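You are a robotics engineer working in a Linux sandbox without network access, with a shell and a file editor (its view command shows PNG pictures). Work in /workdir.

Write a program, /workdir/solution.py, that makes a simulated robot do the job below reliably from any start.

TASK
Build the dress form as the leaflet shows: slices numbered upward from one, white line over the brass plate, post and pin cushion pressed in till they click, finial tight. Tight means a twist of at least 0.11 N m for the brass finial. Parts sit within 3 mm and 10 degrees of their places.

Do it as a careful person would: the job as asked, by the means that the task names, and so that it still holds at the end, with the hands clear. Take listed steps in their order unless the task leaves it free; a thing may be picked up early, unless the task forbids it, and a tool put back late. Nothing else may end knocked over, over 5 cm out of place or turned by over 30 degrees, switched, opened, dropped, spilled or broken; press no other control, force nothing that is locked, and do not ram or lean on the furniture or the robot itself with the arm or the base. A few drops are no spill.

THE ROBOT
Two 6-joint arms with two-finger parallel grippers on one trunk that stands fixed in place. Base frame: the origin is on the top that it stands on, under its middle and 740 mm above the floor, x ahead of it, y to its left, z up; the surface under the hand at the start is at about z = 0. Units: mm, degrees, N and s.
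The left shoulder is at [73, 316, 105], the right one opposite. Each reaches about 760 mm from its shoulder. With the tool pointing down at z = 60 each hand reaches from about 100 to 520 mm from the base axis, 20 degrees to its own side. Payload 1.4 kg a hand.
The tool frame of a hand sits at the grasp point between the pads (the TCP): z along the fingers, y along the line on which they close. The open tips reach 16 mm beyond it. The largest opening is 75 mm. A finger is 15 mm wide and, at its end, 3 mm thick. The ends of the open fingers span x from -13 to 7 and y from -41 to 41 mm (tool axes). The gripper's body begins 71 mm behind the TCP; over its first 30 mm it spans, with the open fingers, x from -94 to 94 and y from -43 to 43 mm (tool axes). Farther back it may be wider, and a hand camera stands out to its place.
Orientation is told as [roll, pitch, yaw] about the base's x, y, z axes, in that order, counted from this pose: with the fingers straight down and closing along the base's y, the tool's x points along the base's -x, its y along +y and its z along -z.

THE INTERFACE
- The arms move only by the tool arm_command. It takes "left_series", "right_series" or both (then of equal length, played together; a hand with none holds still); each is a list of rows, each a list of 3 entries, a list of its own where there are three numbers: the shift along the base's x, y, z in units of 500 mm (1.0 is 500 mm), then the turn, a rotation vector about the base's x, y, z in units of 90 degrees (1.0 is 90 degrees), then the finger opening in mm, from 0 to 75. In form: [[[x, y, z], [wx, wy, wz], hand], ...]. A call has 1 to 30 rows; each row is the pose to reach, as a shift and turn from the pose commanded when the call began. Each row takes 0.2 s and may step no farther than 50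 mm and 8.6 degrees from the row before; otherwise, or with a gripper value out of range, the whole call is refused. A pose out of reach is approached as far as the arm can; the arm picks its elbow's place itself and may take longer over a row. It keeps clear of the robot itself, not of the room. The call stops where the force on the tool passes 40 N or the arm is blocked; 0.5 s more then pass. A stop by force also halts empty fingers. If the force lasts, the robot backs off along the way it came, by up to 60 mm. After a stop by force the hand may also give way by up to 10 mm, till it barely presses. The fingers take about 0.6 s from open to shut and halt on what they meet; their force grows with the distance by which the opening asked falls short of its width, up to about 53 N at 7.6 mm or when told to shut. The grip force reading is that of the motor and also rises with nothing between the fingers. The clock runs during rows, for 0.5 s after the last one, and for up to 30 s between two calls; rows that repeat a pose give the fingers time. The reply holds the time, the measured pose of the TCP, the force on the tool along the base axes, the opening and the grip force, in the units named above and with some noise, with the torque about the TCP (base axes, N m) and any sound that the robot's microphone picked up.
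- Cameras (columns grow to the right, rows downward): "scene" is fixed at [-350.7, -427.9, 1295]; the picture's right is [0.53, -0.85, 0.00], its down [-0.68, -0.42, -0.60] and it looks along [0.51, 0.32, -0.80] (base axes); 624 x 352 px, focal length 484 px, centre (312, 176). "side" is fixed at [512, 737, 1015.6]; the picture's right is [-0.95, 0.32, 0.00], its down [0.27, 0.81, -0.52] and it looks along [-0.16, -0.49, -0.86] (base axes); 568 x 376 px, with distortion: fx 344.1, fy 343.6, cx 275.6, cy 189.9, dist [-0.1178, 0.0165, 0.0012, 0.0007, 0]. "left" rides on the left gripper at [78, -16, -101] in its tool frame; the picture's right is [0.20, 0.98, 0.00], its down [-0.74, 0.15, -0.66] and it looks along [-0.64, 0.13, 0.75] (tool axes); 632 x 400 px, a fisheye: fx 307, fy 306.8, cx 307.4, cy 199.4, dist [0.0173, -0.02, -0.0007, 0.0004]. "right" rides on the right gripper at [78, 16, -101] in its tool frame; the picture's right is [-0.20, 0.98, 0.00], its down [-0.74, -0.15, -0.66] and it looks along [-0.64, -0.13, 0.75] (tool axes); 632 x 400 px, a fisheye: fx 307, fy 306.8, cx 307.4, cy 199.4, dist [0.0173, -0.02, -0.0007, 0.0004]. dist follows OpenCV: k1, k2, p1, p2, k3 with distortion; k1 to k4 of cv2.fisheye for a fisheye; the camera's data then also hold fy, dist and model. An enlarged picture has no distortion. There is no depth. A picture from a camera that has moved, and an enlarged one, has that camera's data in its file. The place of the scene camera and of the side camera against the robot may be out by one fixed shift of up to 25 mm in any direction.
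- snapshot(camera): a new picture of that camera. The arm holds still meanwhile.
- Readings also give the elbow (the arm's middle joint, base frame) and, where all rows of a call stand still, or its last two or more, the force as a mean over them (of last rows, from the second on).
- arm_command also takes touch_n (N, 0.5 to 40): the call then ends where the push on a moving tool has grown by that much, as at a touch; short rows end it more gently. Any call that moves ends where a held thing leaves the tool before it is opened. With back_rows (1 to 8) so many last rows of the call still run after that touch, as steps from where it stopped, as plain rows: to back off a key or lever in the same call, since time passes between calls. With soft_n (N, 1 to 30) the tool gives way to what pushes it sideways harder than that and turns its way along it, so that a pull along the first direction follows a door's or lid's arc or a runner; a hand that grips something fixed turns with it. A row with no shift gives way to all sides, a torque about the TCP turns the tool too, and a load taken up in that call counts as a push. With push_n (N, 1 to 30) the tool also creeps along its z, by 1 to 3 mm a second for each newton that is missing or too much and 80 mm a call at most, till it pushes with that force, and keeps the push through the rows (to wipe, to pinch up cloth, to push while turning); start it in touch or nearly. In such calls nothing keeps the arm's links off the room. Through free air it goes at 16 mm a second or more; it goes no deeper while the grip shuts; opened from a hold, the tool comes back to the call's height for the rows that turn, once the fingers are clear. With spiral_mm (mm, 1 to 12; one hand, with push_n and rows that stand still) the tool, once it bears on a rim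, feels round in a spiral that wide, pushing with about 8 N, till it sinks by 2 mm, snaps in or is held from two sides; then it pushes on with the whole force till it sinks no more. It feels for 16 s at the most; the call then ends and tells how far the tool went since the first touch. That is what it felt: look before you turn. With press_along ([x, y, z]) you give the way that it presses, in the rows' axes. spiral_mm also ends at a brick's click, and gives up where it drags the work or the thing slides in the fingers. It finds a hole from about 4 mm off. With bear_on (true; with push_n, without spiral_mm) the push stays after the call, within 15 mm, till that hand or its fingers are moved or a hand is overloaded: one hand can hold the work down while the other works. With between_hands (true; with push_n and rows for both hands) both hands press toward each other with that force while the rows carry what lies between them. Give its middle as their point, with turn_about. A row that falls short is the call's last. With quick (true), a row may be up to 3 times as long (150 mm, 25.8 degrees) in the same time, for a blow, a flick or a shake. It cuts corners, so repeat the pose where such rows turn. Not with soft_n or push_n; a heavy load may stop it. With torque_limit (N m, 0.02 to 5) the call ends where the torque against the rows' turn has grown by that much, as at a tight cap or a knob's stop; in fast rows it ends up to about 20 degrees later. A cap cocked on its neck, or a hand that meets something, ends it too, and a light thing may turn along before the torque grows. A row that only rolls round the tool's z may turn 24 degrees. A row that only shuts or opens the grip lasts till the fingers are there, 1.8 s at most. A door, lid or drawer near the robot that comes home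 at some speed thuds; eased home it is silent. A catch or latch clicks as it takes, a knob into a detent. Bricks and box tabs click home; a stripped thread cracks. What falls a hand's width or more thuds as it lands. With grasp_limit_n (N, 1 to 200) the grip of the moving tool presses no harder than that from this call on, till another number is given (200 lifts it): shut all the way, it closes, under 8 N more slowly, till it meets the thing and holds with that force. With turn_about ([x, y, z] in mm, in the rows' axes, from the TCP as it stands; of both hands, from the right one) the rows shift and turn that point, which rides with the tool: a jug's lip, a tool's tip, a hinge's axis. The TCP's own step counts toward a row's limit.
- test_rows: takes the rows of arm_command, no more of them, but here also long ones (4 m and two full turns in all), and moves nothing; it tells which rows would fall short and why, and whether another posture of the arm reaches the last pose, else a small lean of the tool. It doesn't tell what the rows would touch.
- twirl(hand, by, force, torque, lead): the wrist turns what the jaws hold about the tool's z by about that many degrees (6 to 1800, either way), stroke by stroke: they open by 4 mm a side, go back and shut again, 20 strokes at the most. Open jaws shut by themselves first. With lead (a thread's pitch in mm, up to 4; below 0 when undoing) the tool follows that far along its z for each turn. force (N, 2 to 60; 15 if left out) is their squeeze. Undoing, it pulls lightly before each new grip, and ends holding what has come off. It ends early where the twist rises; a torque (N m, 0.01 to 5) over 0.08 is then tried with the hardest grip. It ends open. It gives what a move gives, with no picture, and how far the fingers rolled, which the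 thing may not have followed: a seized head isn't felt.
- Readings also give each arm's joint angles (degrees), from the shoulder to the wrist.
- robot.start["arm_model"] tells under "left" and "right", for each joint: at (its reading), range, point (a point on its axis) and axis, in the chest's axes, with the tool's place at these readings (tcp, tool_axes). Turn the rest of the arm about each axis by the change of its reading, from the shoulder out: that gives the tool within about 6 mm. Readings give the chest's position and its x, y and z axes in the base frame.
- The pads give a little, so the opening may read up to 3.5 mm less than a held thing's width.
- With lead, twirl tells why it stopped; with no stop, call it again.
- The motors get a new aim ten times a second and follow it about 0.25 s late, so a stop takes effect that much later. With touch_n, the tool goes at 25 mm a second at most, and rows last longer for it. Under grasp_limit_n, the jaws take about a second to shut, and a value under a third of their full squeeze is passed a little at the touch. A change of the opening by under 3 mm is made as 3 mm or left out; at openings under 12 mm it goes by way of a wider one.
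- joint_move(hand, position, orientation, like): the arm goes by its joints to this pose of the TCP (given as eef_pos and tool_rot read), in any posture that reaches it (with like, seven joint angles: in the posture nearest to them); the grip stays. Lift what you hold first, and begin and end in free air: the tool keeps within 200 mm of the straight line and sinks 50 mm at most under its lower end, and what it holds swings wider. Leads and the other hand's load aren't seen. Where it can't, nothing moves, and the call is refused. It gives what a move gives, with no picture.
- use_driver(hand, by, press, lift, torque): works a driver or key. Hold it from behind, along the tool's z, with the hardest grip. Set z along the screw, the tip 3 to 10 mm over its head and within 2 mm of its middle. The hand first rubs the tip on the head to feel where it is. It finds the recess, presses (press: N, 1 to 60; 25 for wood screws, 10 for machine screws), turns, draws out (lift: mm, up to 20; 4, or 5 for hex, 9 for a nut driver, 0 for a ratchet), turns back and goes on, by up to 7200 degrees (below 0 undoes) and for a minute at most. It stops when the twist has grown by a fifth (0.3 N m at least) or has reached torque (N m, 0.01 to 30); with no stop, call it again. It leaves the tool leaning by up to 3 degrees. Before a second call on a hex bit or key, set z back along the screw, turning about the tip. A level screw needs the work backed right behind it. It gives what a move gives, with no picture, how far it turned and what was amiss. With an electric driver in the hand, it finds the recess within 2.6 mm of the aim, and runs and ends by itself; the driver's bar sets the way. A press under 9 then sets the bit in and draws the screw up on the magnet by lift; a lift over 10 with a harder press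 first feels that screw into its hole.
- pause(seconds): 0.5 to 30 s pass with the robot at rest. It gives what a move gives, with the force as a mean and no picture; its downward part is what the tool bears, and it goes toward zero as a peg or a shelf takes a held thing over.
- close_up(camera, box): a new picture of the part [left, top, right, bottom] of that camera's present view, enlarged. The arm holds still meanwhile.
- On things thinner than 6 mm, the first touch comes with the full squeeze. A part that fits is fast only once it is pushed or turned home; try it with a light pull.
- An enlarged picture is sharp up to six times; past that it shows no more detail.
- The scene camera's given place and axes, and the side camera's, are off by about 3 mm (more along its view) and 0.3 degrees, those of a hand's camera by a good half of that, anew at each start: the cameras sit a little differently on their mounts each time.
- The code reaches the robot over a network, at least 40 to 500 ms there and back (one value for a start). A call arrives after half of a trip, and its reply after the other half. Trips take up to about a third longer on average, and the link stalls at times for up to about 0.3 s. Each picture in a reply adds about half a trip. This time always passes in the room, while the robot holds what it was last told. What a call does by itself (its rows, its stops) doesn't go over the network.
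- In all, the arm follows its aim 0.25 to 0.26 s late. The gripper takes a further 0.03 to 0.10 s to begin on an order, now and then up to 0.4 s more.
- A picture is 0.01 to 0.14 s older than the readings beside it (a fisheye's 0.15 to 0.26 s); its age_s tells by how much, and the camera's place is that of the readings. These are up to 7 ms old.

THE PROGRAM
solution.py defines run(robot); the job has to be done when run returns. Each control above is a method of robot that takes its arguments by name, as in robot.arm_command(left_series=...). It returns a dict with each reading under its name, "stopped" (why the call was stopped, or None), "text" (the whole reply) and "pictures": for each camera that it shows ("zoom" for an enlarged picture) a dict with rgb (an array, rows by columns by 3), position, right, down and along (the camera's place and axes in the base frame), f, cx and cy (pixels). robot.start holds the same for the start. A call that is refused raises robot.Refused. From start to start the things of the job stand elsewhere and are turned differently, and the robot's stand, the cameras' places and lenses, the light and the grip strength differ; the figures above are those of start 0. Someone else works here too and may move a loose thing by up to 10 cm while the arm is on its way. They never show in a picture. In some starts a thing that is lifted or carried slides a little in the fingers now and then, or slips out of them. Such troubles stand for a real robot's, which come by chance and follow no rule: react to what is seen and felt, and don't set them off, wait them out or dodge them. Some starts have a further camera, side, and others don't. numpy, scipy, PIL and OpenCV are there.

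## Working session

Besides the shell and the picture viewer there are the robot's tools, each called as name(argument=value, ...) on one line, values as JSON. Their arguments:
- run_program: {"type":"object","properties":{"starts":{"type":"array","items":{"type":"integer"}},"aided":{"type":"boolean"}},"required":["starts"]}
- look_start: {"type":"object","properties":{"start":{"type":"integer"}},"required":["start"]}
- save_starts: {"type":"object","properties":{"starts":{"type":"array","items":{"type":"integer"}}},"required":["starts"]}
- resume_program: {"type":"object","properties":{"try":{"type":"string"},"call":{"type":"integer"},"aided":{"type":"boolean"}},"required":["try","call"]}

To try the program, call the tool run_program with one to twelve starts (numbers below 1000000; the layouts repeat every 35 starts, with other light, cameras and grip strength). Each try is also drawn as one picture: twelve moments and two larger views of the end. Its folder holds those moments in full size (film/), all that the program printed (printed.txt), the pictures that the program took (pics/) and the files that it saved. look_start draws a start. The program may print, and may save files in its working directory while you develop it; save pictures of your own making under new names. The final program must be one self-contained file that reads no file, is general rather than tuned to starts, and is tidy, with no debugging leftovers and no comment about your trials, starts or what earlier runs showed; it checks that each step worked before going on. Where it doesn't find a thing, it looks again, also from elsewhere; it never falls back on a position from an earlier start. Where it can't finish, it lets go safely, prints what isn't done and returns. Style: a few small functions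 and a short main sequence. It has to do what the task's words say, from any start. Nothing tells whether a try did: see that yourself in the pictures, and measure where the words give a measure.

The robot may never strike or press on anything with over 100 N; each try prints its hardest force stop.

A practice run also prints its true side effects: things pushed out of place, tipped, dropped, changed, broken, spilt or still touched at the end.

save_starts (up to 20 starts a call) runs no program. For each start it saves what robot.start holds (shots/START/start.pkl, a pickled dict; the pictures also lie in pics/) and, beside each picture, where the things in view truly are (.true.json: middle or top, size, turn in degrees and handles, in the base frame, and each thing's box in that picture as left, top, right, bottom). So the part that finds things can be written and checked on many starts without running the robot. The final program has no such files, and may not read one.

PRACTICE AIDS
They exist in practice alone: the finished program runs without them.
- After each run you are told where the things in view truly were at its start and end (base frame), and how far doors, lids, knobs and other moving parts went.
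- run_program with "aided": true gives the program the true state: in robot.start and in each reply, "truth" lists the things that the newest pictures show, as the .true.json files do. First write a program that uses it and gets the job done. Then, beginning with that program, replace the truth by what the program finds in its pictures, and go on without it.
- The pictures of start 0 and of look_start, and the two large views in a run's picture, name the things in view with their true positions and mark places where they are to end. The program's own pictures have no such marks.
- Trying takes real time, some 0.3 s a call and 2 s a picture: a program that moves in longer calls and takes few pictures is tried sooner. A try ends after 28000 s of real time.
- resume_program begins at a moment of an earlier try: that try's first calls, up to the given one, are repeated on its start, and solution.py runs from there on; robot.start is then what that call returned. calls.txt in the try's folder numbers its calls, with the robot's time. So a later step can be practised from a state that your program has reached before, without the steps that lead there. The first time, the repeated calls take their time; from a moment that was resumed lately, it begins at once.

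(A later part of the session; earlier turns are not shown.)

```bash
cd /workdir && cat src/f_things.py src/g_bench.py src/h_table.py
```

```text
# ---------------------------------------------------------------- the kit
# A part's origin is on its axis, in its bottom face; a slice's x runs along its white line.
# The base's origin is on the socket's axis, on top of the plate; the brass plate lies toward its -x.

SECTIONS = [(23, 27, 40), (25, 29, 42), (25, 29, 42), (24.5, 26.5, 39.5), (23, 22, 35), (21, 19, 30), (22, 19, 30.5),
            (25, 21, 33), (32, 22, 36), (30, 23, 38), (23, 23, 41), (17.5, 19, 42), (15.5, 16.5, 26)]
SLICE, HOLE, PLATE, SOCKET, POST, SHOULDER_AT, BOARD = 13.0, 5.27, 10.0, 23.0, 258.0, 243.2, 8.0
PIN, BOARD_SIZE, LEAFLET, SWEEP = np.array([0.0, -56.0, 0.0]), np.array([300.0, 290.0]), 420, 94
NUMERALS = [  # the print on the labels, 16 x 16 dots each
    "00c001c007c007c001c001c001c001c001c001c001c001c001c001c001c000c0",
    "03c007e00ff00e700e700e70007000e001e001c00380078007000ff00ff00ff0",
    "038007e00fe00e700e7000f001e001e000e000700e700e700ef00fe007e00000",
    "01e003e003e003e007e007e006e006e00ee00ee00ef00ff00ff000e000e00060",
    "07e00fe00fe00e000e800fe00ff00e70007000700e700e700ef00fe007e00000",
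    "07001f801fc039c039c038003f803f803fc039c039c039c039c01f9c1f9c0000",
    "0ff00ff00ff000f000e000e001c001c003c00380038003800780070007000700",
    "038007e00ff00e700e700ff007e007e00ff00e700e700e700ff007e007e00000",
    "06001f803fc039c039c039c039c03fc01fc00dc001c039c039c03f9c1f9c0000",
    "0c701cfc7dfc7dde1dce1dce1dce1dce1dce1dce1dce1dce1dde1dfc1cfc0000",
    "06180e383ef83ef80e380e380e380e380e380e380e380e380e380e380e380618",
    "1c783cfc7dfe7dce1dce1dce1c0e1c1c1c3c1c381c701ce01ce01dfe1dfe19fe"]


@dataclass(eq=False)
class Thing:
    name: str
    shape: np.ndarray                 # edge samples
    solid: np.ndarray                 # points on its surface
    waist: float = 0.0                # the height at which it is pinched
    depth: float = 0.0                # how far the fingertips may reach below that
    seat: np.ndarray = None           # its place in the base's frame
    discs: list = field(default_factory=list)
    number: int = 0
    rests: tuple = (0,)               # the angles at which its axis can lean on a level floor
    tint: tuple = None                # its brightness, redness and yellowness against the boards
    pose: np.ndarray = None
    mounted: bool = False
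    former: np.ndarray = None         # while its pose is unknown: its last one, which the arms still avoid
    hints: list = field(default_factory=list)      # and places where it may be
    tried: list = field(default_factory=list)      # the grasps by which it has been taken

    def lose(self, *hints):
        self.former, self.pose, self.hints = self.last_pose, None, [hint * [1, 1, 0] for hint in hints]

    @property
    def last_pose(self):
        return self.former if self.pose is None else self.pose

    @property
    def height(self):
        return self.solid[:, 2].max()

    @property
    def points(self):
        return apply(self.last_pose, self.solid)

    @property
    def middle(self):
        return apply(self.last_pose, UP * self.height / 2)

    @property
    def radius(self):
        return norm(self.solid - UP * self.height / 2).max()


def skin(outlines):
    return np.concatenate([outline[::3] for outline in outlines])


def label_of(number):
    """Middle and half size of a slice's label."""
    return np.array([0, -(SECTIONS[number][2] + 6) / 2, SLICE]), 7.57 if number == 12 else 9.07


def hole_and_line(front):
    line = edge([(front, 2.13, SLICE), (7.35, 2.13, SLICE), (7.35, -2.13, SLICE), (front, -2.13, SLICE)], bright=1)
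    return np.concatenate([patch((-HOLE, HOLE), (-HOLE, HOLE), SLICE, -1), line])


def any_slice():
    """What all slices have in common."""
    sides = [edge([(9 * side, -20 - 4 * side, SLICE), (9 * side, -20 + 4 * side, SLICE)], bright=1, step=1) for side in (-1, 1)]
    return Thing("slice", np.concatenate([hole_and_line(20), *sides]), skin([oval(z, 23, 23, 36) for z in (0, SLICE)]))


def body_slice(number):
    outlines = [oval(z, *SECTIONS[k], power=2.3) for z, k in ((0, number - 1), (SLICE, number))]
    (_, y, _), half = label_of(number)
    marks = [hole_and_line(SECTIONS[number][0] - 0.5), patch((-half, half), (y - half, y + half), SLICE, 1)]
    return Thing(f"slice {number}", np.concatenate([loft(outlines), *marks]), skin(outlines), 7, 6.2,
                 flat(UP * (SOCKET + 39 + SLICE * (number - 1)), 180), number=number)


def turned_part(name, profile, waist, depth, seat, hole=True, **more):
    outlines = [oval(z, radius) for radius, z in profile]
    bore = [rim(oval(profile[-1][1] - 0.8, 7.5), UP, UP, -1), rim(oval(0.8, 7.5), -UP, -UP)] if hole else []
    return Thing(name, np.concatenate([loft(outlines), *bore]), skin(outlines[::1 + len(outlines) // 8]),
                 waist, depth, frame(at=seat), **more)


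def dome(radius, z, height):
    return [(radius * np.cos(a), z + height * np.sin(a)) for a in np.radians(np.arange(5, 90, 5))]


def square_loft(profile):
    """The edges of a square column whose half width and height follow a profile."""
    rows, turns = [], rot(np.arange(4)[:, None] * UP * 90)
    faces = [-UP, *(unit(np.array([z - y, 0, a - b])) for (a, y), (b, z) in zip(profile, profile[1:])), UP]
    for turn, next_turn in zip(turns, np.roll(turns, -1, 0)):
        for (a, y), (b, z), face in zip(profile, profile[1:], faces[1:]):
            rows.append(edge([turn @ (a, a, y), turn @ (b, b, z)], turn @ face, next_turn @ face, step=1.0))
        for (a, z), below, above in zip(profile, faces, faces[1:]):
            rows.append(edge([turn @ (a, -a, z), turn @ (a, a, z)], turn @ below, turn @ above, step=1.0))
    return np.concatenate(rows)


def square_post():
    tip = loft([oval(z, radius) for radius, z in ((2.8, SHOULDER_AT + 4), (2.8, POST - 1.6), (1.8, POST))])
    bar = square_loft([(3.7, 0), (5, 1.3), (5, SHOULDER_AT), (3.1, SHOULDER_AT + 2.9)])
    near_an_end = np.abs(bar[:, 2] - SHOULDER_AT / 2) > SHOULDER_AT / 2 - 14
    shape = [bar[near_an_end | (bar[:, 2] % 6 < 1)], tip[tip[:, 2] > SHOULDER_AT + 4]]
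    solid = np.concatenate([filled(box((-5, 5), (-5, 5), (0, SHOULDER_AT)), 11), [UP * POST]])
    return Thing("post", np.concatenate(shape), solid, 125, seat=frame(), rests=(90,))


def base_plate():
    corners = [(35, 55), (-35, 55), (-35, -55), (35, -55)]
    outline = np.concatenate([(x, y, 0) + 25 * toward(90 * k + np.arange(0.0, 91, 15)) for k, (x, y) in enumerate(corners)])
    pin = loft([oval(z, radius)[::3] + PIN for radius, z in ((3.9, 0), (3.9, 10.5), (2.9, 11.5))])
    shape = [square_loft([(15.9, 0), (15.9, SOCKET)]), patch((-5.1, 5.1), (-5.1, 5.1), SOCKET, -1, 0.8),
             patch((-50.7, -32.6), (-27.9, 27.9), 0.3, 1), pin]
    return Thing("base", np.concatenate(shape), outline, 15, 10, frame())


def tray():
    """A board on which parts lie."""
    corners = box(*np.outer(BOARD_SIZE, [-0.5, 0.5]), (0, BOARD))
    ring = corners[[0, 1, 1, 0, 0], [0, 0, 1, 1, 0]]
    shape = [edge([a[k], b[k]], unit(np.cross(b[k] - a[k], UP)), face, step=6) for a, b in zip(ring, ring[1:]) for k, face in enumerate((-UP, UP))]
    return Thing("board", np.concatenate(shape), corners.reshape(-1, 3))


def kit():
    """The loose things, in the leaflet's order."""
    top = SOCKET + 39 + 12 * SLICE
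    cushion = turned_part("pin cushion", [(18, 0), (18, 14), *dome(18.2, 14, 15.6)], 8, 7, PIN, hole=False,
                          rests=(0, 90), tint=(-0.15, 0.5, -0.28))
    cushion.shape = np.concatenate([cushion.shape, rim(oval(14, 18.1), oval(0, 1), oval(0, 1))])
    return [cushion,
            square_post(),
            turned_part("collar", [(15, 0.6), (15, 8.2), (14.2, 9)], 5, 4.2, UP * SOCKET, tint=(0.05, 0, 0.47)),
            turned_part("stem", [(13, 0), (15, 4), (15, 12), (14, 16), (11.5, 19), (22, 25), (22, 30)], 27.5, 9, UP * (SOCKET + 9),
                        discs=[(25, 21.9), (12, 14.7), (4, 14.7)], rests=(0, 72, 180), tint=(-0.25, 0.05, -0.06)),
            *map(body_slice, range(1, 13)),
            turned_part("neck", [(14, 0.8), (14, 17), (13, 18)], 10, 8, UP * top, rests=(0, 90), tint=(0.27, -0.17, -0.14)),
            turned_part("neck ring", [(16, 0.8), (16, 6.5), (14.5, 8)], 4.5, 3.7, UP * (top + 18), tint=(-0.13, 0.05, -0.07)),
            turned_part("finial", [(12, 0), (12, 17), *dome(12, 17, 12.5)], 11, 7, UP * (top + 26), hole=False,
                        rests=(0, 90), tint=(0.05, 0.02, 0.57))]


MARKS = any_slice()


# ---------------------------------------------------------------- the table

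class Bench:
    """What is known of the table: its floor, what stands on it for good, the kit and the arms."""

    def __init__(self, robot):
        self.arms = [Arm(robot, "left"), Arm(robot, "right")]
        self.base, self.parts = base_plate(), kit()
        self.cushion, self.post, self.finial = self.parts[0], self.parts[1], self.parts[-1]
        self.centre = self.wood = self.sheet = None
        self.pictures, self.rng = [], np.random.default_rng(0)
        self.floor = Ground()
        self.fixed = Ground(40 + 2 * np.maximum(0, Ground.PLACES[..., 0] - 480))

    def other(self, arm):
        return self.arms[arm is self.arms[0]]

    def nearest(self, point):
        return min(self.arms, key=lambda arm: norm(point - arm.foot))

    @property
    def builder(self):
        return self.nearest(self.base.pose[:3, 3])

    def footing(self):
        """The floor with the base's plate."""
        return self.floor if self.base.pose is None else self.floor.with_solid(self.base.points)

    def stand(self):
        """Heights of the robot's own stand and of the fixed things."""
        ground = self.fixed.with_points(np.array([[0, 0, 900.0]]), 38).with_points(np.array([[0, 0, 130.0]]), 62)
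        for arm in self.arms:
            ground = ground.with_points(np.array([arm.foot + UP * 110]), 40)
            ground = ground.with_solid(arm.foot + box((-52, 52), (-117, 117), (0, 26)).reshape(-1, 3))
        return ground

    def things(self, *without):
        """The same with the base and the parts that are not in a hand."""
        ground = self.stand()
        if self.base.pose is not None and self.base not in without:
            ground = ground.with_solid(apply(self.base.pose, box((-16, 16), (-16, 16), (0, SOCKET)).reshape(-1, 3)))
        for part in self.parts:
            if part.last_pose is not None and part not in without and all(part is not arm.load for arm in self.arms):
                ground = ground.with_solid(part.points)
        return ground

    def room(self, arm, *without, alone=False, built=False):
        """The free space for an arm; alone leaves the other arm out, built counts the finished form in."""
        other, ground = self.other(arm), self.things(*without)
        if built:
            ground = ground.with_solid(oval(POST + 20, 42) + self.base.pose[:3, 3])
        if not alone:
            ground = ground.with_points(other.points, 16)
        return Room(arm, self.footing(), ground)

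    def move(self, arm, pose):
        """Takes an arm to a pose; the other one makes way where it has to."""
        other = self.other(arm)
        if not other.load and self.room(arm).margin(pose, arm.gap) < self.room(arm, alone=True).margin(pose, arm.gap):
            self.park(other)
        try:
            travel(self.room(arm), pose)
        except Failed as failure:
            if other.load or "stopped" in str(failure):
                raise
            self.park(other)
            travel(self.room(arm), pose)

    def park(self, arm):
        """Folds an arm back, toward its own side as far as there is room."""
        poses = np.array([tool(arm.foot + 150 * toward(arm.side * a) + UP * 190, arm.side * a, 25) for a in (15, 0, -15, 30, -30)])
        pose = poses[self.room(arm, alone=True).margin(poses, arm.gap).argmax()]
        if apart(arm.pose, pose)[0] > 15:
            travel(self.room(arm), pose)

    def set_base(self, pose):
        self.base.pose = pose
        for part in self.parts:
            if part.mounted:
                part.pose = pose @ part.seat


# ---------------------------------------------------------------- mapping the table

def tones(colours):
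    """Brightness, redness and yellowness of logarithmic colours."""
    red, green, blue = np.moveaxis(colours, -1, 0)
    return np.stack([0.6 * green, red - green, green - blue], -1)


def overhead(pictures, places):
    """Tones at places: the median of the pictures that see them best; nan where none does."""
    layers, merits = [], []
    for picture in pictures:
        pixels, away = picture.project(places), picture.eye - places
        layers.append(picture.colours(pixels, picture.smoothed(1)))
        merits.append((picture.shows(pixels) * away[..., 2] / norm(away) ** 2).astype(np.float32))
    best = np.argsort(merits, 0)[-5:]
    hidden = np.take_along_axis(np.array(merits), best, 0) <= 0
    layers = np.ma.array(np.take_along_axis(np.array(layers), best[..., None], 0), mask=np.stack([hidden] * 3, -1))
    return tones(np.ma.median(layers, 0).filled(np.nan))


def inside(points, xs, ys):
    return (points[..., 0] > xs[0]) & (points[..., 0] < xs[1]) & (points[..., 1] > ys[0]) & (points[..., 1] < ys[1])


def pattern_places(images, places, pattern, turns, count, allowed=True):
    """Level poses at which a pattern of weighted rectangles (weight, xs, ys) answers images of places best."""
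    cell = norm(places[0][1, 0] - places[0][0, 0])
    reach = int(max(np.hypot(np.abs(xs).max(), np.abs(ys).max()) for _, xs, ys in pattern) / cell)
    grid = np.moveaxis(np.indices((2 * reach + 1,) * 2) - reach, 0, -1) * cell
    masks = [[weight * inside(grid @ rot(UP * turn)[:2, :2], xs, ys) for weight, xs, ys in pattern] for turn in turns]
    kernels = [sum(mask / np.count_nonzero(mask) for mask in group) for group in masks]
    images = [np.nan_to_num(image, nan=np.nanmedian(image)).astype(np.float32) for image in images]
    answers = np.array([cv2.filter2D(image, -1, kernel) * allowed for image in images for kernel in kernels])
    best, (layer, turn) = answers.max(0), np.divmod(answers.argmax(0), len(turns))
    peaks = sorted(map(tuple, np.argwhere((best == ndimage.maximum_filter(best, reach)) & (best > 0))), key=lambda peak: -best[peak])
    return [flat(places[layer[peak]][peak], turns[turn[peak]]) for peak in peaks[:count]]


def best_views(pictures, point, count):
    away = np.array([picture.eye for picture in pictures]) - point
    merit = [picture.shows(picture.project(point)) for picture in pictures] * away[:, 2] / norm(away) ** 2
    return [pictures[i] for i in np.argsort(-merit)[:count] if merit[i] > 0]


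def find_boards(pictures):
    """Poses of the two boards; they are redder than what is around them."""
    places = np.dstack([Ground.PLACES, np.full(Ground.SHAPE, BOARD)])[::2, ::2]
    board, (x, y) = tray(), BOARD_SIZE / 2
    pattern = [(1, (-x, x), (-y, y)), (-1, (-x - 30, x + 30), (-y - 30, y + 30))]
    fits = []
    for pose in pattern_places([overhead(pictures, places)[..., 1].clip(-0.15, 0.2)], [places], pattern, range(-44, 46, 2), 4):
        views = best_views(pictures, pose[:3, 3], 12)
        fit = locate(Guess(board, shifted(pose, -BOARD * UP), views, (3, 3, 6, 1, 1, 1)), step=2.5)
        fits.append(locate(Guess(board, fit.pose, views, (2, 2, 2, 1, 1, 1))))
    fits = sorted(fits, key=lambda fit: -fit.score)
    trace("boards", [round(fit.score, 2) for fit in fits])
    if len(fits) < 2 or fits[1].score < 0.3:
        raise Failed("the boards are not seen")
    return np.array([fit.pose for fit in fits[:2]])


def level(bench, pictures, points):
    """Moves the frame so that a nearly level plane through some points comes to z = 0. Returns that move."""
    x, y, z = np.linalg.lstsq(points * [1, 1, 0] + UP, points[:, 2], rcond=None)[0]
    move = frame(rot(np.degrees([-y, x, 0]))) @ frame(at=-z * UP)
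    for arm in bench.arms:
        arm.stand = move @ arm.stand
    for thing in [*pictures, *(thing for thing in [bench.base, *bench.parts] if thing.pose is not None)]:
        thing.pose = move @ thing.pose
    return move


def leaflet_heights(pictures, points):
    """Heights of the leaflet: the leaning plane with most of the high landmarks, as wide as it is bright."""
    high = points[points[:, 2] > 50]
    if len(high) < 20:
        raise Failed("the leaflet is not seen")
    triples = high[np.random.default_rng(0).integers(len(high), size=(300, 3))]
    normals = unit(np.cross(triples[:, 1] - triples[:, 0], triples[:, 2] - triples[:, 0]))
    near = np.abs(high @ normals.T - np.sum(normals * triples[:, 0], 1)) < 4 * norm(normals) - 1e-3
    sheet = high[near[:, near.sum(0).argmax()]]
    centre, normal = sheet.mean(0), np.linalg.svd(sheet - sheet.mean(0), full_matrices=False)[2][2]
    across = unit(np.cross(normal, UP))
    upward, steps = np.cross(across, normal), np.mean(np.percentile(sheet @ across, [1, 99])) + np.arange(-45, 46 + LEAFLET) - LEAFLET / 2
    strip = centre + (steps - centre @ across)[:, None, None] * across + (np.arange(10, 50, 3) - centre[2])[:, None] * upward / upward[2]
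    rises = np.nan_to_num(ndimage.gaussian_filter1d(overhead(pictures, strip)[..., 0], 2, 0, 1)).mean(1)
    middle = steps[np.argmax(rises[:-LEAFLET] - rises[LEAFLET:])] + LEAFLET / 2
    trace("leaflet", np.round([len(sheet), middle - steps.mean(), np.max(rises[:-LEAFLET] - rises[LEAFLET:]) * 100]))
    heights = centre @ normal / normal[2] - Ground.PLACES @ normal[:2] / normal[2]
    return np.clip(heights, 0, 275) * (np.abs(Ground.PLACES @ across[:2] - middle) < LEAFLET / 2 + 2)


def map_table(bench, pictures, points):
    """Levels the frame on the table and maps the boards, the leaflet, the cloths and the walls."""
    boards = find_boards(pictures)
    move = level(bench, pictures, apply(boards, tray().solid[::2]).reshape(-1, 3))
    boards, bench.floor = [flat(pose[:3, 3] * [1, 1, 0], heading(pose[:3, 0])) for pose in move @ boards], Ground()
    for pose in boards:
        bench.floor = bench.floor.with_solid(apply(pose, tray().solid))
    image, wood = overhead(pictures, bench.floor.surface[::2, ::2]).repeat(2, 0).repeat(2, 1), bench.floor.heights > 0
    bench.centre, bench.wood = np.mean(boards, 0)[:3, 3], np.nanmedian(image[wood], 0)
    mat = np.nanmedian(image[(bench.floor.grown(60).heights > 0) & ~wood, 1])
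    redness = (image[..., 1] - mat) / (bench.wood[1] - mat)
    regions, _ = ndimage.label(Ground(redness < 0.25).opened(16).heights + bench.floor.grown(130).heights)
    local = apply(inv(boards[0]), bench.floor.surface)
    (_, right), (back, left) = np.percentile(local[regions == regions[wood][0], :2], [0.02, 99.98], 0)
    feet = apply(inv(boards[0]), [arm.foot for arm in bench.arms])[:, 1]
    walls = ~inside(local, (-np.inf, back - 12), (min(right + 12, feet.min() - 115), max(left - 12, feet.max() + 115)))
    cloths = Ground((redness > 0.5) & (bench.floor.grown(12).heights == 0)).opened(36).grown(10).heights
    leaflet = Ground(leaflet_heights(pictures, apply(move, points)))
    bench.sheet = leaflet.surface[(leaflet.heights > 25) & (leaflet.heights < 275)][::13]
    bench.fixed = Ground(np.max([900 * walls, 45 * cloths, leaflet.heights], 0))
```

```bash
cd /workdir && cat src/h_ufind.py src/h_view.py
```

```text
# ---------------------------------------------------------------- finding the kit

def isolation(image, radius, but):
    """How much each cell differs from those at a radius from it, in all but so many of twelve directions."""
    centre = cv2.GaussianBlur(image, None, radius / 5 / Ground.CELL)
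    around = np.rint(toward(np.arange(0.0, 360, 30))[:, :2] * radius / Ground.CELL).astype(int)
    return np.nan_to_num(np.sort([norm(centre - np.roll(centre, offset, (0, 1))) for offset in around], 0)[but])


def grounded(part, pose, floor):
    """A pose raised or lowered till the part touches the floor."""
    points = apply(pose, part.solid)
    return shifted(pose, UP * np.max(floor.at(points) - points[:, 2]))


def postures(part, middle, floor, rest, yaws):
    """Ways in which a part may rest with its middle over a point; on a step in the floor it may also lean."""
    around = toward(np.arange(0.0, 360, 15))
    uphill = floor.at(middle + np.array([0.5, 1])[:, None, None] * part.radius * around).sum(0) @ around
    leans = np.arange(0, np.degrees(np.arctan2(BOARD, 0.6 * part.radius)), 8) if norm(uphill) > 1 else [0]
    turns = [rot(angle * unit(np.cross(uphill, UP))) @ rot(UP * yaw) @ rot([0, rest, 0]) for angle in leans for yaw in yaws]
    poses = [grounded(part, frame(turn, middle) @ frame(at=-UP * part.height / 2), floor) for turn in turns]
    return poses + [shifted(pose, -BOARD * UP) for pose in poses[:len(yaws)] if len(leans) > 1]


def print_match(part, pose, pictures):
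    """How well a slice's number matches what the pictures show in the place of its label."""
    middle, half = label_of(part.number)
    dots = np.pad(np.unpackbits(np.frombuffer(bytes.fromhex(NUMERALS[part.number - 1]), np.uint8)).reshape(16, 16), 1)
    grid = middle + np.pad(np.moveaxis(np.indices((24, 24)), 0, -1) - 11.5, ((0, 0), (0, 0), (0, 1))) * half / 10
    matches = []
    for picture in pictures:
        grain = norm(apply(pose, middle) - picture.eye) / picture.focal[0]
        seen = picture.colours(picture.project(apply(pose, grid))).mean(2)
        ink = cv2.GaussianBlur(dots.astype(np.float32), None, 0.3 + 0.7 * grain)
        matches.append(cv2.matchTemplate(seen, -ink, cv2.TM_CCOEFF_NORMED).max())
    return float(np.mean(matches))


def unlike(bench, part, tone):
    """How far a tone is from a part's own; about 1 is usual."""
    return norm((tone - bench.wood - part.tint) / (np.array([0.22, 0.12, 0.17]) + 0.15 * np.abs(part.tint)))


def merit(bench, part, fit, pictures):
    """How plainly a fit shows that very part, by its edges and its number or colour."""
    if part.number:
        return fit.score + print_match(part, fit.pose, pictures) - 0.75
    if part.tint is None:
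        return fit.score
    points = apply(fit.pose, 0.8 * part.solid + 0.1 * part.height * UP)
    tone = np.median([tones(picture.colours(picture.project(points), picture.smoothed(1))) for picture in pictures], (0, 1))
    return fit.score - 0.15 * max(0, unlike(bench, part, tone) - 1.2)


class Search:
    """Looks for things around a point, in pictures taken from several sides."""

    def __init__(self, bench, pictures, centre, reach, enough):
        self.bench, self.pictures, self.enough = bench, [picture.without([bench.sheet]) for picture in pictures], enough
        self.found = {part: 1.0 for part in bench.parts if part.pose is not None}
        (top, bottom), (left, right) = Ground.cells(centre + np.outer([-1, 1], [reach, reach, 0]))
        area = Ground().surface[max(top, 40):min(bottom, 430), left:right]
        self.places, self.open = [area + height * UP for height in (12, 20, 29)], bench.stand().at(area) < 1
        self.layers = [overhead(self.pictures, places) for places in self.places]
        self.brightness = [np.nan_to_num(layer[..., 0], nan=bench.wood[0]) for layer in self.layers]

    def fit(self, thing, poses, spread, count=4):
        """The best fit of a thing near any of some poses: its merit, the thing and its pose."""
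        middles = [flat(apply(pose, UP * thing.height / 2), heading(pose[:3, 2])) for pose in poses]
        views = best_views(self.pictures, middles[0][:3, 3], count)
        if len(views) < 2:
            return -1.0, thing, poses[0]
        guesses = [Guess(thing, pose, views, spread, middle) for pose, middle in zip(poses, middles)]
        fit = locate(*guesses, tries=2 + len(poses) // 12, step=1.5)
        return merit(self.bench, thing, fit, views), thing, fit.pose

    def pattern(self, images, pattern, turns, count):
        return pattern_places(images, self.places, pattern, turns, count, self.open)

    def taken(self, point):
        return any(norm((part.points - point)[:, :2]).min() < 6 or norm((part.middle - point)[:2]) < 0.55 * part.radius
                   for part in self.found if part.radius < 60)

    def accept(self, fits):
        """Gives things their poses, the plainest first and one to a place."""
        for value, thing, pose in sorted(fits, key=lambda fit: -fit[0]):
            middle = apply(pose, UP * thing.height / 2)
            if value > 0.25 and thing not in self.found and (thing.radius > 60 or not self.taken(middle)):
                if value > self.enough:
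                    thing.pose, self.found[thing] = pose, value
                elif all(norm((middle - hint)[:2]) > 80 for hint in thing.hints):
                    thing.hints.append(middle * [1, 1, 0])

    def base(self):
        brass = self.pattern([self.layers[0][..., 2]], [(1, (-9, 9), (-28, 28)), (-1, (-18, 18), (-37, 37))], range(0, 180, 4), 4)
        poses = [pose @ flat((0, 0, PLATE - pose[2, 3]), turn) @ flat((42, 0, 0)) for pose in brass for turn in (0, 180)]
        return [self.fit(self.bench.base, [pose], (3, 3, 1, 0.2, 0.2, 3), 6) for pose in poses]

    def post(self):
        post, floor, fits = self.bench.post, self.bench.footing(), []
        for places, image in zip(self.places, self.brightness):
            bar = [(1, (-125, 125), (-4, 4)), (-1, (-125, 125), (-14, 14))]
            for middle in pattern_places([ndimage.white_tophat(image, 9).clip(0, 0.2)], [places], bar, range(0, 180, 2), 2, self.open):
                poses = [middle @ frame(rot(UP * turn) @ rot([0, 90, 0]), -5 * UP) @ frame(at=-UP * 126) for turn in (0, 180)]
                fits += [self.fit(post, [pose], (5, 2.5, 1.5, 1, 1, 1), 6) for pose in poses]
        return fits

    def slices(self, parts):
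        marks = [(-1, (-5, 5), (-5, 5)), (0.7, (7, 18), (-2.5, 2.5)), (0.7, (-8, 8), (-25, -12)), (-0.4, (-16, 16), (-12, 14))]
        images = [(image - ndimage.median_filter(image, 15)).clip(-0.2, 0.2) for image in self.brightness[:2]]
        floor, fits = self.bench.footing(), []
        for pose in self.pattern(images, marks, range(0, 360, 10), 22):
            value, _, pose = self.fit(MARKS, postures(MARKS, pose[:3, 3], floor, 0, [heading(pose[:3, 0])]), (3, 3, 3, 3, 3, 5))
            if value > 0.25:
                views = best_views(self.pictures, pose[:3, 3], 3)
                for part in sorted(parts, key=lambda part: -print_match(part, pose, views))[:3]:
                    fits.append(self.fit(part, [pose], (1, 1, 1.5, 3, 3, 3)))
        return fits

    def spots(self):
        """Places where something stands out from the floor, with its tone there; the plainest first."""
        spots = []
        for places, layer in zip(self.places, self.layers):
            strength = np.maximum(isolation(layer, 11, 1), isolation(layer, 28, 1)) * self.open
            peaks = (strength == ndimage.maximum_filter(strength, 13)) & (strength > 0.15)
            spots += zip(strength[peaks], places[peaks], cv2.medianBlur(cv2.medianBlur(layer, 5), 5)[peaks])
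        return [spot[1:] for spot in sorted(spots, key=lambda spot: -spot[0])]

    def anywhere(self, part, spots, rests):
        """Fits of a part, resting in any of some ways, at the spots that may be it."""
        floor, tried, fits = self.bench.footing(), [], []
        for point, tone in spots:
            fresh = not self.taken(point) and all(norm(point - other) > 10 for other in tried)
            if len(tried) < 20 and fresh and (part.number or unlike(self.bench, part, tone * [0, 1, 1] + (self.bench.wood + part.tint) * [1, 0, 0]) < 1.8):
                tried.append(point)
                for rest in rests:
                    yaws = range(0, 360, 15) if part.number or rest % 180 else [0]
                    fits.append(self.fit(part, postures(part, point, floor, rest, yaws), (7, 7, 1, 3, 3, 4 if len(yaws) > 1 else 0.1), 3))
        return fits

    def take_stock(self):
        """Finds what it can of the things whose poses are unknown."""
        parts = [part for part in self.bench.parts if part.pose is None]
        if self.bench.base.pose is None:
            self.accept(self.base())
        if self.bench.post in parts:
            self.accept(self.post())
        if any(part.number for part in parts):
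            self.accept(self.slices([part for part in parts if part.number]))
        spots = self.spots()
        self.accept([fit for part in parts if part.tint for fit in self.anywhere(part, spots, [0])])
        for part in parts:
            if self.found.get(part, 0) < self.enough + 0.1 and (part.number and part not in self.found or len(part.rests) > 1):
                known = [(self.found.pop(part), part, part.pose)] if part in self.found else []
                self.accept(known + self.anywhere(part, spots, part.rests[1:] or [0]))


# ---------------------------------------------------------------- looking

def viewpoint(bench, arm, points, dislike):
    """Brings an arm's camera to where it sees some points; dislike rates the way from their middle to the eye."""
    point, body = np.mean(points, 0), bench.other(arm).points
    ways = np.array(list(itertools.product(range(0, 360, 12), range(-10, 51, 10), (170, 220, 280, 350, 430), (22, 38, 52))), float)
    ahead = arm.mount()[:3, 3] + ways[:, 2:3] * rot(-ways[:, 3:] * [0, 1, 0])[..., 2]
    poses = frame(rot(ways[:, :1] * UP) @ rot(-ways[:, 1:2] * [0, 1, 0]) @ DOWN, point) @ frame(at=-ahead)
    poses = np.concatenate([arm.pose[None], poses[np.isfinite(arm.joints_for(poses)[:, 0])]])
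    cameras = poses @ arm.mount()
    sights, distances = unit(cameras[:, :3, 3] - point), norm(cameras[:, :3, 3] - point)
    lines = point + (cameras[:, None, :3, 3] - point) * np.linspace(0.1, 1, 30)[:, None]
    hidden = (bench.stand().at(lines) > lines[..., 2] + 8).any(1) | (unit(body[norm(body - point) > 60][::3] - point) @ sights.T > np.cos(0.2)).any(0)
    unseen = 1 - arm.fisheye.shows(arm.fisheye.pixels(apply(inv(cameras), np.array(points)))).mean(1)
    costs = dislike(sights, distances) + 5 * hidden + 10 * unseen + strain(arm, poses) + 0.6 * (np.arange(len(poses)) > 0)
    room = Room(arm, Ground(bench.footing().heights + 45), bench.things().with_points(body, 25))
    for best in np.array_split(np.argsort(costs), 10):
        best = best[room.margin(poses[best], 75.0) >= 14]
        if len(best):
            arm.grip(75) if arm.gap < 75 else None
            return bench.move(arm, poses[best[0]]) if best[0] else None
    raise Failed(f"no place for the {arm.name} camera")


def around(point, radius):
    """A point and six others beside, over and under it."""
    return point + radius * np.concatenate([np.zeros((1, 3)), np.eye(3), -np.eye(3)])


def free_arm(bench, point):
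    """The arm nearest to a point, with the other one out of its way."""
    arm = bench.nearest(point)
    bench.park(bench.other(arm))
    return arm


def look_around(bench, point, reach=150):
    """Searches the table around a point in enlarged pictures from four sides."""
    arm, pictures = free_arm(bench, point), []

    def dislike(sights, distances):
        alike = sum(np.exp(-norm(sights - unit(picture.eye - point)) / 0.3) for picture in pictures)
        return np.abs(distances - 330) / 100 + 4 * (1 - sights[:, 2]) + 5 * alike

    for _ in range(4):
        viewpoint(bench, arm, around(point, reach / 2) * [1, 1, 0], dislike)
        pictures.append(arm.close_up(point, reach))
        trace("around", pictures[-1], part="base", at=point)
    search = Search(bench, pictures, point, reach, 0.42)
    known = set(search.found)
    search.take_stock()
    trace("found", point.round(), **{part.name: (round(value, 2), part.middle.round()) for part, value in search.found.items() if part not in known})


def seek(bench, thing):
    """Finds a thing whose pose is unknown: where it may be, and else all over the table."""
    tiles = [bench.centre + (x, y, 0) for x in (-230, -30, 170) for y in range(-500, 501, 200)]
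    start, visited = (thing.hints or [bench.centre])[0], []
    while thing.pose is None and (thing.hints or tiles):
        point = (thing.hints or tiles).pop(0 if thing.hints else np.argmin(norm(tiles - start)))
        if all(norm(point - other) > 50 for other in visited):
            visited.append(point)
            look_around(bench, point)
    if thing.pose is None:
        raise Missing(f"the {thing.name} is nowhere to be seen")
    thing.hints = []


def examine_post(bench):
    """Measures the lying post by its two ends; where it lies high, it has two rests under it."""
    post = bench.post
    arm, ends = free_arm(bench, post.middle), apply(post.pose, np.outer([5, POST - 5], UP))
    viewpoint(bench, arm, np.concatenate([around(end, 25) for end in ends]), lambda sights, distances: distances / 200 + 4 * (1 - sights[:, 2]))
    pictures, middle = [arm.close_up(end, 50) for end in ends], flat(post.middle, heading(post.pose[:3, 2]))
    both_ways = [turned(post.pose, UP * turn, apply(post.pose, UP * SHOULDER_AT / 2)) for turn in (0, 180)]
    fits = [locate(Guess(post, pose, pictures, (12, 3, 3, 1, 1, 1), middle)) for pose in both_ways]
    tip = Thing("tip", post.shape[post.shape[:, 2] > SHOULDER_AT + 3], post.solid)
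    scores = [locate(Guess(tip, fit.pose, pictures, (1, 1, 1, 0.1, 0.1, 0.1), frame(at=apply(fit.pose, UP * POST)))).score for fit in fits]
    fit = fits[np.argmax(scores)]
    trace("ends", pictures[0], part="post", pose=fit.pose, score=fit.score, was=post.pose, side=pictures[1])
    trace("tip", np.round(np.multiply(scores, 100)))
    if fit.score < 0.42 or np.ptp(scores) < 0.1:
        post.lose(post.middle)
        raise Failed("the post is not where it was")
    post.pose = fit.pose
    for place in apply(post.pose, np.outer([50, 208], UP)):
        if place[2] - bench.floor.at(place) > 12:
            rest = box((-7, 7), (-14, 14), (-6, -5)).reshape(-1, 3)
            bench.fixed = bench.fixed.with_solid(apply(flat(place, heading(post.pose[:3, 2])), rest))


def tour(bench, views, middle=None):
    """Pictures from those views that have room and, if its middle is known, are over the work."""
    pictures = []
    for arm in bench.arms:
        for pose in view_poses(arm, views):
            if bench.room(arm, alone=True).margin(pose, arm.gap) > 0 and (middle is None or abs(pose[1, 3] - middle) < 520):
                bench.move(arm, pose)
                pictures.append(arm.snapshot())
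        bench.park(arm)
    return pictures


def survey(bench):
    """Calibrates the arms, maps the table and finds the kit."""
    pictures = bench.pictures = bench.pictures + tour(bench, INNER_VIEWS + bench.rng.normal(0, 3 * bool(bench.pictures), (1, 6)))
    points = calibrate(bench.arms, pictures)
    leaflet = points[(points[:, 2] > 50) & (points[:, 0] > 480)]
    pictures += tour(bench, OUTER_VIEWS, np.median(leaflet[:, 1]) if len(leaflet) else 0)
    map_table(bench, pictures, calibrate(bench.arms, pictures))
    search = Search(bench, pictures, bench.centre, 560, 0.34)
    search.take_stock()
    trace("stock", np.median(leaflet[:, 1]), **{thing.name: (round(value, 2), thing.middle.round(), round(lean(thing.pose))) for thing, value in search.found.items()})
    lying = [apply(part.pose, np.zeros(3)) for part in search.found if part.number and lean(part.pose) < 4]
    if len(lying) > 6:
        residue = np.array(lying) - bench.floor.at(np.array(lying))[:, None] * UP
        trace("residue", residue[:, 2].round(1))
        level(bench, pictures, residue[np.abs(residue[:, 2] - np.median(residue[:, 2])) < 4])
```

```bash
cd /workdir && cat src/i_handle.py
```

```text
# ---------------------------------------------------------------- taking and leaving things

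def pinch(point, azimuth, tilt, depth):
    """The hand's pose that has a point between its pads, with the fingertips at most so far below it."""
    sine, cosine = np.sin(np.radians(tilt)), max(0.1, np.cos(np.radians(tilt)))
    toward_edge = np.clip(tilt / 8, -4, 4) if depth < 8 else 0
    beyond = np.clip((depth - (7 - abs(toward_edge)) * abs(sine)) / cosine, 2, 10)
    return tool(point, azimuth, tilt) @ frame(at=(-toward_edge, 0, beyond - 16))


def hole_pinch(part, azimuth, tilt, side):
    """The hand's pose that has one fingertip's corner in a slice's hole and the other one outside its wall."""
    outward = toward(azimuth + 90 * side)
    bottom, top = (np.max(outline @ outward) for outline in np.split(part.solid, 2))
    ahead, down, _ = HOLE * toward(2 * tilt)
    corner = outward * (HOLE + top + (bottom - top) * down / SLICE) / 2 - ahead * toward(azimuth) + UP * (SLICE - down)
    return tool(corner, azimuth, tilt) @ frame(at=(-7, 0, -16))


def hover(hand, by=60.0):
    """The hand's pose drawn up and back from a grasp."""
    return shifted(hand, by * unit(UP - hand[..., :3, 2]))


def taper(part, outward):
    """By what angle a slice's wall leans inward on the side that faces a direction."""
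    bottom, top = (np.max(outward @ outline.T, -1) for outline in np.split(part.solid, 2))
    return np.degrees(np.arctan2(bottom - top, SLICE))


def wedge(part, grasp):
    """The angle by which a pinch on a slice has to rely on friction."""
    closing = grasp[..., :3, 1]
    outward = closing * np.sign(-inv(grasp)[..., 1, 3:])
    return np.where(by_hole(part, grasp), taper(part, outward), taper(part, closing) + taper(part, -closing)) / 2


def grasps(part):
    """Poses of the hand on a part, in the part's frame."""
    if part.name == "post":
        ways = itertools.product(np.outer(range(110, 171, 15), UP), range(0, 360, 90), [*range(-100, -40, 5), *range(60, 105, 5)])
        return np.array([tool(*way) for way in ways]) @ frame(at=-12 * UP)
    if part.number:
        middle = (part.solid.min(0) + part.solid.max(0)) / 2 * [1, 0, 0]
        ways = itertools.product([middle + UP * (part.waist + up) for up in (0, 3)], range(0, 360, 90), range(-30, 55, 5))
        inner = itertools.product(range(0, 360, 90), range(25, 55, 5), (1, -1))
        found = np.array([pinch(*way, part.depth) for way in ways] + [hole_pinch(part, *way) for way in inner])
        return found[(width(part, found) < 67) & (wedge(part, found) < np.where(by_hole(part, found), 10, 14))]
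    tilts = range(-30, 55, 5) if lean(part.pose) < 45 else range(-180, 180, 10)
    ways = itertools.product([UP * (part.waist + up) for up in (0, 2)], range(0, 360, 15), tilts)
    return np.array([pinch(*way, part.depth) for way in ways])


def by_hole(part, grasp):
    return (np.abs(apply(inv(grasp), UP[None] * SLICE)[..., 0, 1]) > 8.5) & bool(part.number)


def width(part, grasp):
    beside = np.abs(apply(inv(grasp), UP[None] * SLICE)[..., 0, 1])
    return np.where(by_hole(part, grasp), 2 * (beside - HOLE), np.ptp(apply(inv(grasp), part.solid)[..., 1], axis=-1))


def opening(part, grasp):
    return float(min(75, np.max(width(part, grasp) + np.where(by_hole(part, grasp), 7, 12))))


def strain(arm, poses, beyond=9):
    """Grows as poses come near the ends of the arm's joints."""
    return np.nan_to_num((np.clip(1 - leeway(arm.joints_for(poses)) / 15, 0, 1) ** 2).sum(-1), nan=beyond)


def grasp_costs(room, part, hands, choices):
    """How awkward it is to take or leave a part with each of these poses of the hand; inf where it is barred."""
    margin = np.full(len(hands), -1.0)
    widths = np.round(width(part, choices))
    for size in np.unique(widths):
        same = widths == size
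        margin[same] = room.margin(hands[same], opening(part, choices[same]))
        for by in (20, 60):
            same &= margin > 0
            if same.any():
                margin[same] = np.minimum(margin[same], room.margin(hover(hands[same], by), opening(part, choices[same])))
    askew = np.abs(hands[:, 2, 1])
    return np.where(margin > 0, 8 / np.maximum(margin, 1) + strain(room.arm, hands) + strain(room.arm, hover(hands, 70)).clip(0, 2) + 3 * askew ** 2, np.inf)


def preference(part, choices, tilt):
    """Dislike of grasps for leaning otherwise than wished and for pinching a part away from its waist."""
    leaning = np.degrees(np.arctan2(-choices[:, 2, 0], -choices[:, 2, 2]))
    if part.name == "post":
        return np.abs(choices[:, 2, 3] + 12 * choices[:, 2, 2] - part.waist) / 20 + np.abs(np.abs(leaning) - 65) / 20
    shallow = apply(choices, [(7, 0, 16), (-7, 0, 16)])[..., 2].min(1) - part.waist + part.depth
    cost = np.abs(leaning - tilt) / 15 + np.clip(shallow, 0, 3) * (part.depth < 8) + 0.7 * (width(part, choices) > 59)
    if part.number:
        cost = np.where(by_hole(part, choices), 3 + np.abs(leaning - 42) / 10, cost) + np.maximum(wedge(part, choices), 0) ** 2 / 20
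    return cost


def worn(part, choices):
    """Dislike of grasps that are like those that have already failed."""
    return sum(0.7 * (apart(choices, grasp)[1] < 12) for grasp in part.tried)


def look_at(bench, arm, part):
    """Measures a part that lies on the table before the hand."""
    picture, was = arm.close_up(part.middle, part.radius + 12), part.pose
    if part is bench.post:
        guess = Guess(part, was, [picture], (2, 4, 0.6, 0.5, 0.5, 1), flat(part.middle, heading(was[:3, 2])))
    else:
        guess = Guess(part, was, [picture], (5, 5, 1.5, 2, 2, 5 if part.number or lean(was) > 45 else 0.1))
    fit = locate(guess)
    value = merit(bench, part, fit, [picture])
    trace("look", picture, part=part.name, pose=fit.pose, score=value, was=was)
    if value < (0.7 if part.number else 0.45):
        part.lose(part.middle)
        raise Failed(f"the {part.name} is not where it was")
    part.pose = fit.pose


def approach(arm, hand, hole):
    """Takes the open fingers from above to a grasp. Tells if they got there."""
    if hole:
        for _ in range(3):
            arm.settle(shifted(hand, 9 * UP))
            arm.line(shifted(hand, -2 * UP), step=3, rest=1)
            if abs((inv(hand) @ arm.pose)[1, 3]) < 1.8:
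                break
    else:
        arm.settle(hover(hand, 20))
        arm.line(hand, step=6, rest=1)
        if apart(arm.pose, hand)[0] < 4.5:
            arm.settle(hand, within=1, tries=2)
    trace("at", arm, off=(inv(hand) @ arm.pose)[:3, 3])
    return apart(arm.pose, hand)[0] < 4.5


def reach_for(bench, arm, part, grasp, gap):
    """Brings the hand over a part and looks at it from close by. Returns the hand's pose on the part."""
    arm.grip(gap)
    bench.move(arm, hover(part.pose @ grasp))
    arm.settle(hover(part.pose @ grasp), within=2)
    look_at(bench, arm, part)
    part.tried.append(grasp)
    return part.pose @ grasp


def take(bench, arm, part, grasp):
    """Grasps a part and lifts it."""
    hand = reach_for(bench, arm, part, grasp, opening(part, grasp))
    force = 200 if part in (bench.cushion, bench.post, bench.finial) else 20 if by_hole(part, grasp) else 30
    if not (approach(arm, hand, by_hole(part, grasp)) and -6 < arm.grip(0, force) - width(part, grasp) < 3):
        arm.grip(opening(part, grasp))
        arm.line(hover(hand), rest=1)
        raise Failed(f"the fingers missed the {part.name}")
    trace("gripped", arm, want=width(part, grasp))
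    arm.load, arm.held = part, inv(arm.pose) @ part.pose
    arm.held[1, 3] = inv(grasp)[1, 3]
    arm.line(hover(hand), rest=1)
    check_held(arm)


def held_guess(arm, pictures):
    spread = (2.5, 0.7, 2.5, 1.5, 3, 1.5) if arm.load.name != "post" else (4, 0.5, 4, 0.7, 2, 0.7)
    return Guess(arm.load, arm.pose @ arm.held, pictures, spread, arm.pose @ frame(at=UP * 10))


def check_held(arm, picture=None):
    """Measures how the hand holds its load."""
    part, hand = arm.load, arm.pose
    picture = picture or arm.close_up(hand[:3, 3], min(part.radius + 8, 60))
    sideways = (0, 10, -10) if part.number else (0,)
    fit = locate_widely(held_guess(arm, [picture]), itertools.product(sideways, range(-30, 31, 10), sideways), (5, 2, 5, 5, 5, 5))
    trace("held", picture, part=part.name, pose=fit.pose, score=fit.score, was=hand @ arm.held)
    if fit.score < 0.35 or arm.empty:
        raise Failed(f"the {part.name} is not in the fingers as it should be")
    arm.held = inv(hand) @ fit.pose


def release(arm):
    """Opens the fingers and draws the hand back from what it held."""
    part, hand = arm.load, arm.pose
    part.pose, arm.load = hand @ arm.held, None
    arm.grip(opening(part, inv(arm.held)))
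    arm.reckon()
    arm.line(hover(hand), step=10, rest=1)


def put(bench, arm, pose):
    """Sets the load down on the table."""
    part = arm.load
    bench.move(arm, hover(pose @ inv(arm.held)))
    with contextlib.suppress(Failed):
        check_held(arm)
    hand = pose @ inv(arm.held)
    arm.settle(hover(hand, 15), within=1.5)
    arm.line(shifted(hand, -1.5 * UP), step=4, rest=1)
    trace("put", arm, off=(inv(hand) @ arm.pose)[:3, 3])
    release(arm)
    part.pose = pose
    look_at(bench, arm, part)


def berths(bench, part):
    """Poses in which a part may be left on a level, free place, and how much each is disliked."""
    floor, centre = bench.floor, bench.base.pose[:3, 3]
    steps = cv2.morphologyEx(floor.heights, cv2.MORPH_GRADIENT, np.ones((3, 3))) > 2
    level, room = Ground.distances(steps), Ground.distances(bench.things(part).with_solid(oval(1, SWEEP) + centre).heights > 0)
    spots, found = floor.surface[105::10, ::10].reshape(-1, 3), []
    spots = spots[(room.at(spots) > 20) & (norm(spots - bench.builder.foot) < 620)]
    for rest, yaw in itertools.product(set(part.rests) - {180}, range(0, 360, 20)):
        stance = grounded(part, frame(rot(UP * yaw) @ rot([0, rest, 0])) @ frame(at=-UP * part.height / 2), Ground())
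        points = spots[:, None] + apply(stance, part.solid)
        around = room.at(points).min(1)
        good = (level.at(points).min(1) > 6) & (around > 12)
        found.append((shifted(stance, spots[good]), 40 / np.minimum(around[good], 80) + 2 * bool(rest)))
    poses, dislike = map(np.concatenate, zip(*found))
    dislike += np.abs(norm(poses[:, :3, 3] - bench.builder.foot) - 340) / 150 + norm(poses[:, :3, 3] - part.middle) / 600
    return poses, dislike


def easiest(arm, part, poses, choices, costs):
    """For each pose of a part, the grasp that suits the arm best on a bare floor: its cost and its index."""
    hands = poses[:, None] @ choices
    corners = np.reshape(arm.hand_solids(30)[-4:], (-1, 3))
    lowest = (hands[..., 2, :3] @ corners.T).min(-1) + hands[..., 2, 3]
    fits = (lowest > apply(poses, part.solid)[..., 2].min(1)[:, None]) & (np.abs(hands[..., 2, 1]) < 0.2)
    total = np.full(fits.shape, np.inf)
    total[fits] = strain(arm, hands[fits], np.inf)
    return (total + costs).min(1), (total + costs).argmin(1)


def picks(bench, arm, part, built=False):
    """The easiest grasps by which an arm can take a part, and their costs."""
    choices, room = grasps(part), bench.room(arm, part, alone=True, built=built)
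    costs = grasp_costs(room, part, part.pose @ choices, choices) + preference(part, choices, 15) + worn(part, choices)
    best = np.argsort(costs)[:min(40, np.isfinite(costs).sum())]
    return choices[best], costs[best]


def restage(bench, part, wanted, wishes, built=False):
    """Moves a part to where the building arm can take it by a wanted grasp, or at least toward there."""
    builder, plans = bench.builder, []
    poses, dislike = berths(bench, part)
    dislike += bench.rng.uniform(0, 0.5, len(poses))
    for arm in bench.arms:
        choices, costs = picks(bench, arm, part, built=False)
        if not len(choices):
            continue
        spins = flat(np.zeros(3), np.add.outer([90, 270], -heading(choices[:, :3, 1])).reshape(-1, 1) * (not part.number))
        choices, costs = np.concatenate([choices] * 2), np.tile(costs, 2)
        near = np.argsort(dislike + np.clip(norm(poses[:, :3, 3] - arm.foot) - 520, 0, None) / 20)[:3000]
        leave, way = easiest(arm, part, poses[near], spins @ choices, costs)
        after, aim = easiest(builder, part, poses[near], wanted, wishes)
        best = np.argsort(dislike[near] + leave + np.minimum(after, 30))[:300]
        ends, way, aim = poses[near[best]] @ spins[way[best]], way[best], aim[best]
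        after = wishes[aim] + grasp_costs(bench.room(builder, part, alone=True, built=built), part, poses[near[best]] @ wanted[aim], wanted[aim])
        total = dislike[near[best]] + costs[way] + np.minimum(after, 30)
        total += grasp_costs(bench.room(arm, part, alone=True), part, ends @ choices[way], choices[way])
        plans.append((total.min(), arm, choices[way[total.argmin()]], ends[total.argmin()]))
    cost, arm, grasp, pose = min(plans, key=lambda plan: plan[0], default=[np.inf] * 4)
    if np.isinf(cost):
        return haul(bench, part)
    trace("restage", arm, part=part.name, to=pose[:3, 3], cost=cost)
    take(bench, arm, part, grasp)
    put(bench, arm, pose)
    part.tried.pop()


def hooks(part, radial):
    """Poses of the shut fingertips in the hole of an upright part, and their costs."""
    azimuth, tilt, spin = np.array(list(itertools.product(radial + np.arange(-90, 91, 10), range(30, 63, 4), (-55, -30, 0, 30, 55)))).T[..., None]
    hands = tool(apply(part.pose, UP * part.height) - 3 * UP, azimuth, tilt, spin) @ frame(at=(-7, 0, -16))
    return hands, (tilt / 10 + np.abs(spin) / 40).ravel()


def nips(part, radial):
    """Pinches that reach far, as the hand is rolled to keep its camera off the table, and their costs."""
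    hands, costs, bottom = [], [], np.array([*part.middle[:2], part.points[:, 2].min()])
    for azimuth, tilt, roll in itertools.product(radial + np.arange(-60, 61, 5), range(40, 67, 2), range(-30, 31, 6)):
        point = bottom + UP * (8 + part.solid[:, 0].max() * abs(np.sin(np.radians(roll))))
        hands.append(turned(pinch(point, azimuth, tilt, 7), roll * toward(azimuth), point))
        costs.append(tilt / 20 + (roll / 10) ** 2)
    return np.array(hands), np.array(costs)


def haul_plans(bench, arm, part, hooked):
    """Ways to bring a part into the open, dragged by its hole or carried just over the table: cost, arm, grasp and shift."""
    (hands, costs), room = (hooks if hooked else nips)(part, heading(part.middle - arm.foot)), bench.room(arm, part, alone=True)
    choices = inv(part.pose) @ hands
    gap, lift = (0, 0) if hooked else (np.median(width(part, choices)) + 5, 15)
    margin = room.margin([hands, hover(hands, 20), hover(hands)], gap, -0.6).min(0)
    costs += 8 / margin + 2 * strain(arm, hands, 2) + worn(part, choices)
    shifts = np.concatenate([length * toward(np.arange(0.0, 360, 10)) for length in (40, 70, 100, 140)])
    track = part.points + shifts[:, None, None] * np.linspace(0, 1, 12)[:, None, None]
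    floor, around = bench.footing().at(track), Ground.distances(bench.things(part).heights > 0).at(track).min(2)
    gains = np.abs(norm(part.middle + shifts - arm.foot) - 380) / 15 + 40 / (5 + around[:, -1]) + np.ptp(floor[:, -1], axis=1) / 4
    passable = (np.diff(floor.mean(2)).max(1) < 0.3 + lift) & (around.min(1) >= np.minimum(around[:, 0], 6))
    shifts[:, 2], plans = np.minimum(floor[:, -1].max(1) - floor[:, 0].max(1), lift), []
    for i in sorted(np.flatnonzero(margin > 0), key=lambda i: costs[i])[:40]:
        astray = hooked * np.abs(wrap(heading(-shifts) - heading(hands[i, :3, 2]))) / 90
        for k in sorted(np.flatnonzero(passable & (astray < 1)), key=lambda k: gains[k] + 3 * astray[k] ** 2)[:6]:
            way = shifted(hands[i], np.outer(np.linspace(0.2, 1, 7), shifts[k]))
            if room.margin([*shifted(way, lift * UP), way[-1], hover(way[-1])], gap, -0.9).min() > 0:
                plans.append((costs[i] + gains[k] + 3 * astray[k] ** 2, arm, choices[i], shifts[k]))
    return plans


def haul(bench, part):
    """Brings a part that cannot be grasped well as it lies to a better place."""
    hooked = lean(part.pose) < 45 and part not in (bench.cushion, bench.finial)
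    plans = [plan for arm in bench.arms for plan in haul_plans(bench, arm, part, hooked)]
    if not plans:
        raise Failed(f"no way to grasp the {part.name}")
    cost, arm, grasp, shift = min(plans, key=lambda plan: plan[0])
    trace("restage", arm, part=part.name + " dragged", to=shift, cost=cost, tilt=lean(part.pose @ grasp @ np.diag([1, -1, -1, 1])), askew=100 * (part.pose @ grasp)[2, 1])
    gap, lift = (0, -6) if hooked else (width(part, grasp) + 6, 18)
    hand = reach_for(bench, arm, part, grasp, gap)
    arm.settle(shifted(hand, 12 * UP), within=1)
    arm.line(hand, step=4, rest=1)
    arm.grip(0, 15)
    trace("hooked", arm, off=(arm.pose - hand)[:3, 3])
    for by in (lift * UP + 8 * unit(shift) * (not hooked), shift + lift * UP, shift + 2 * UP):
        arm.line(shifted(hand, by), step=5, rest=1)
    trace("dragged", arm, off=(arm.pose - hand)[:3, 3])
    arm.grip(gap)
    arm.follow([shifted(hand, shift + 15 * UP), hover(shifted(hand, shift))], rest=1)
    part.lose(part.middle + shift * 0.7)
    seek(bench, part)
```

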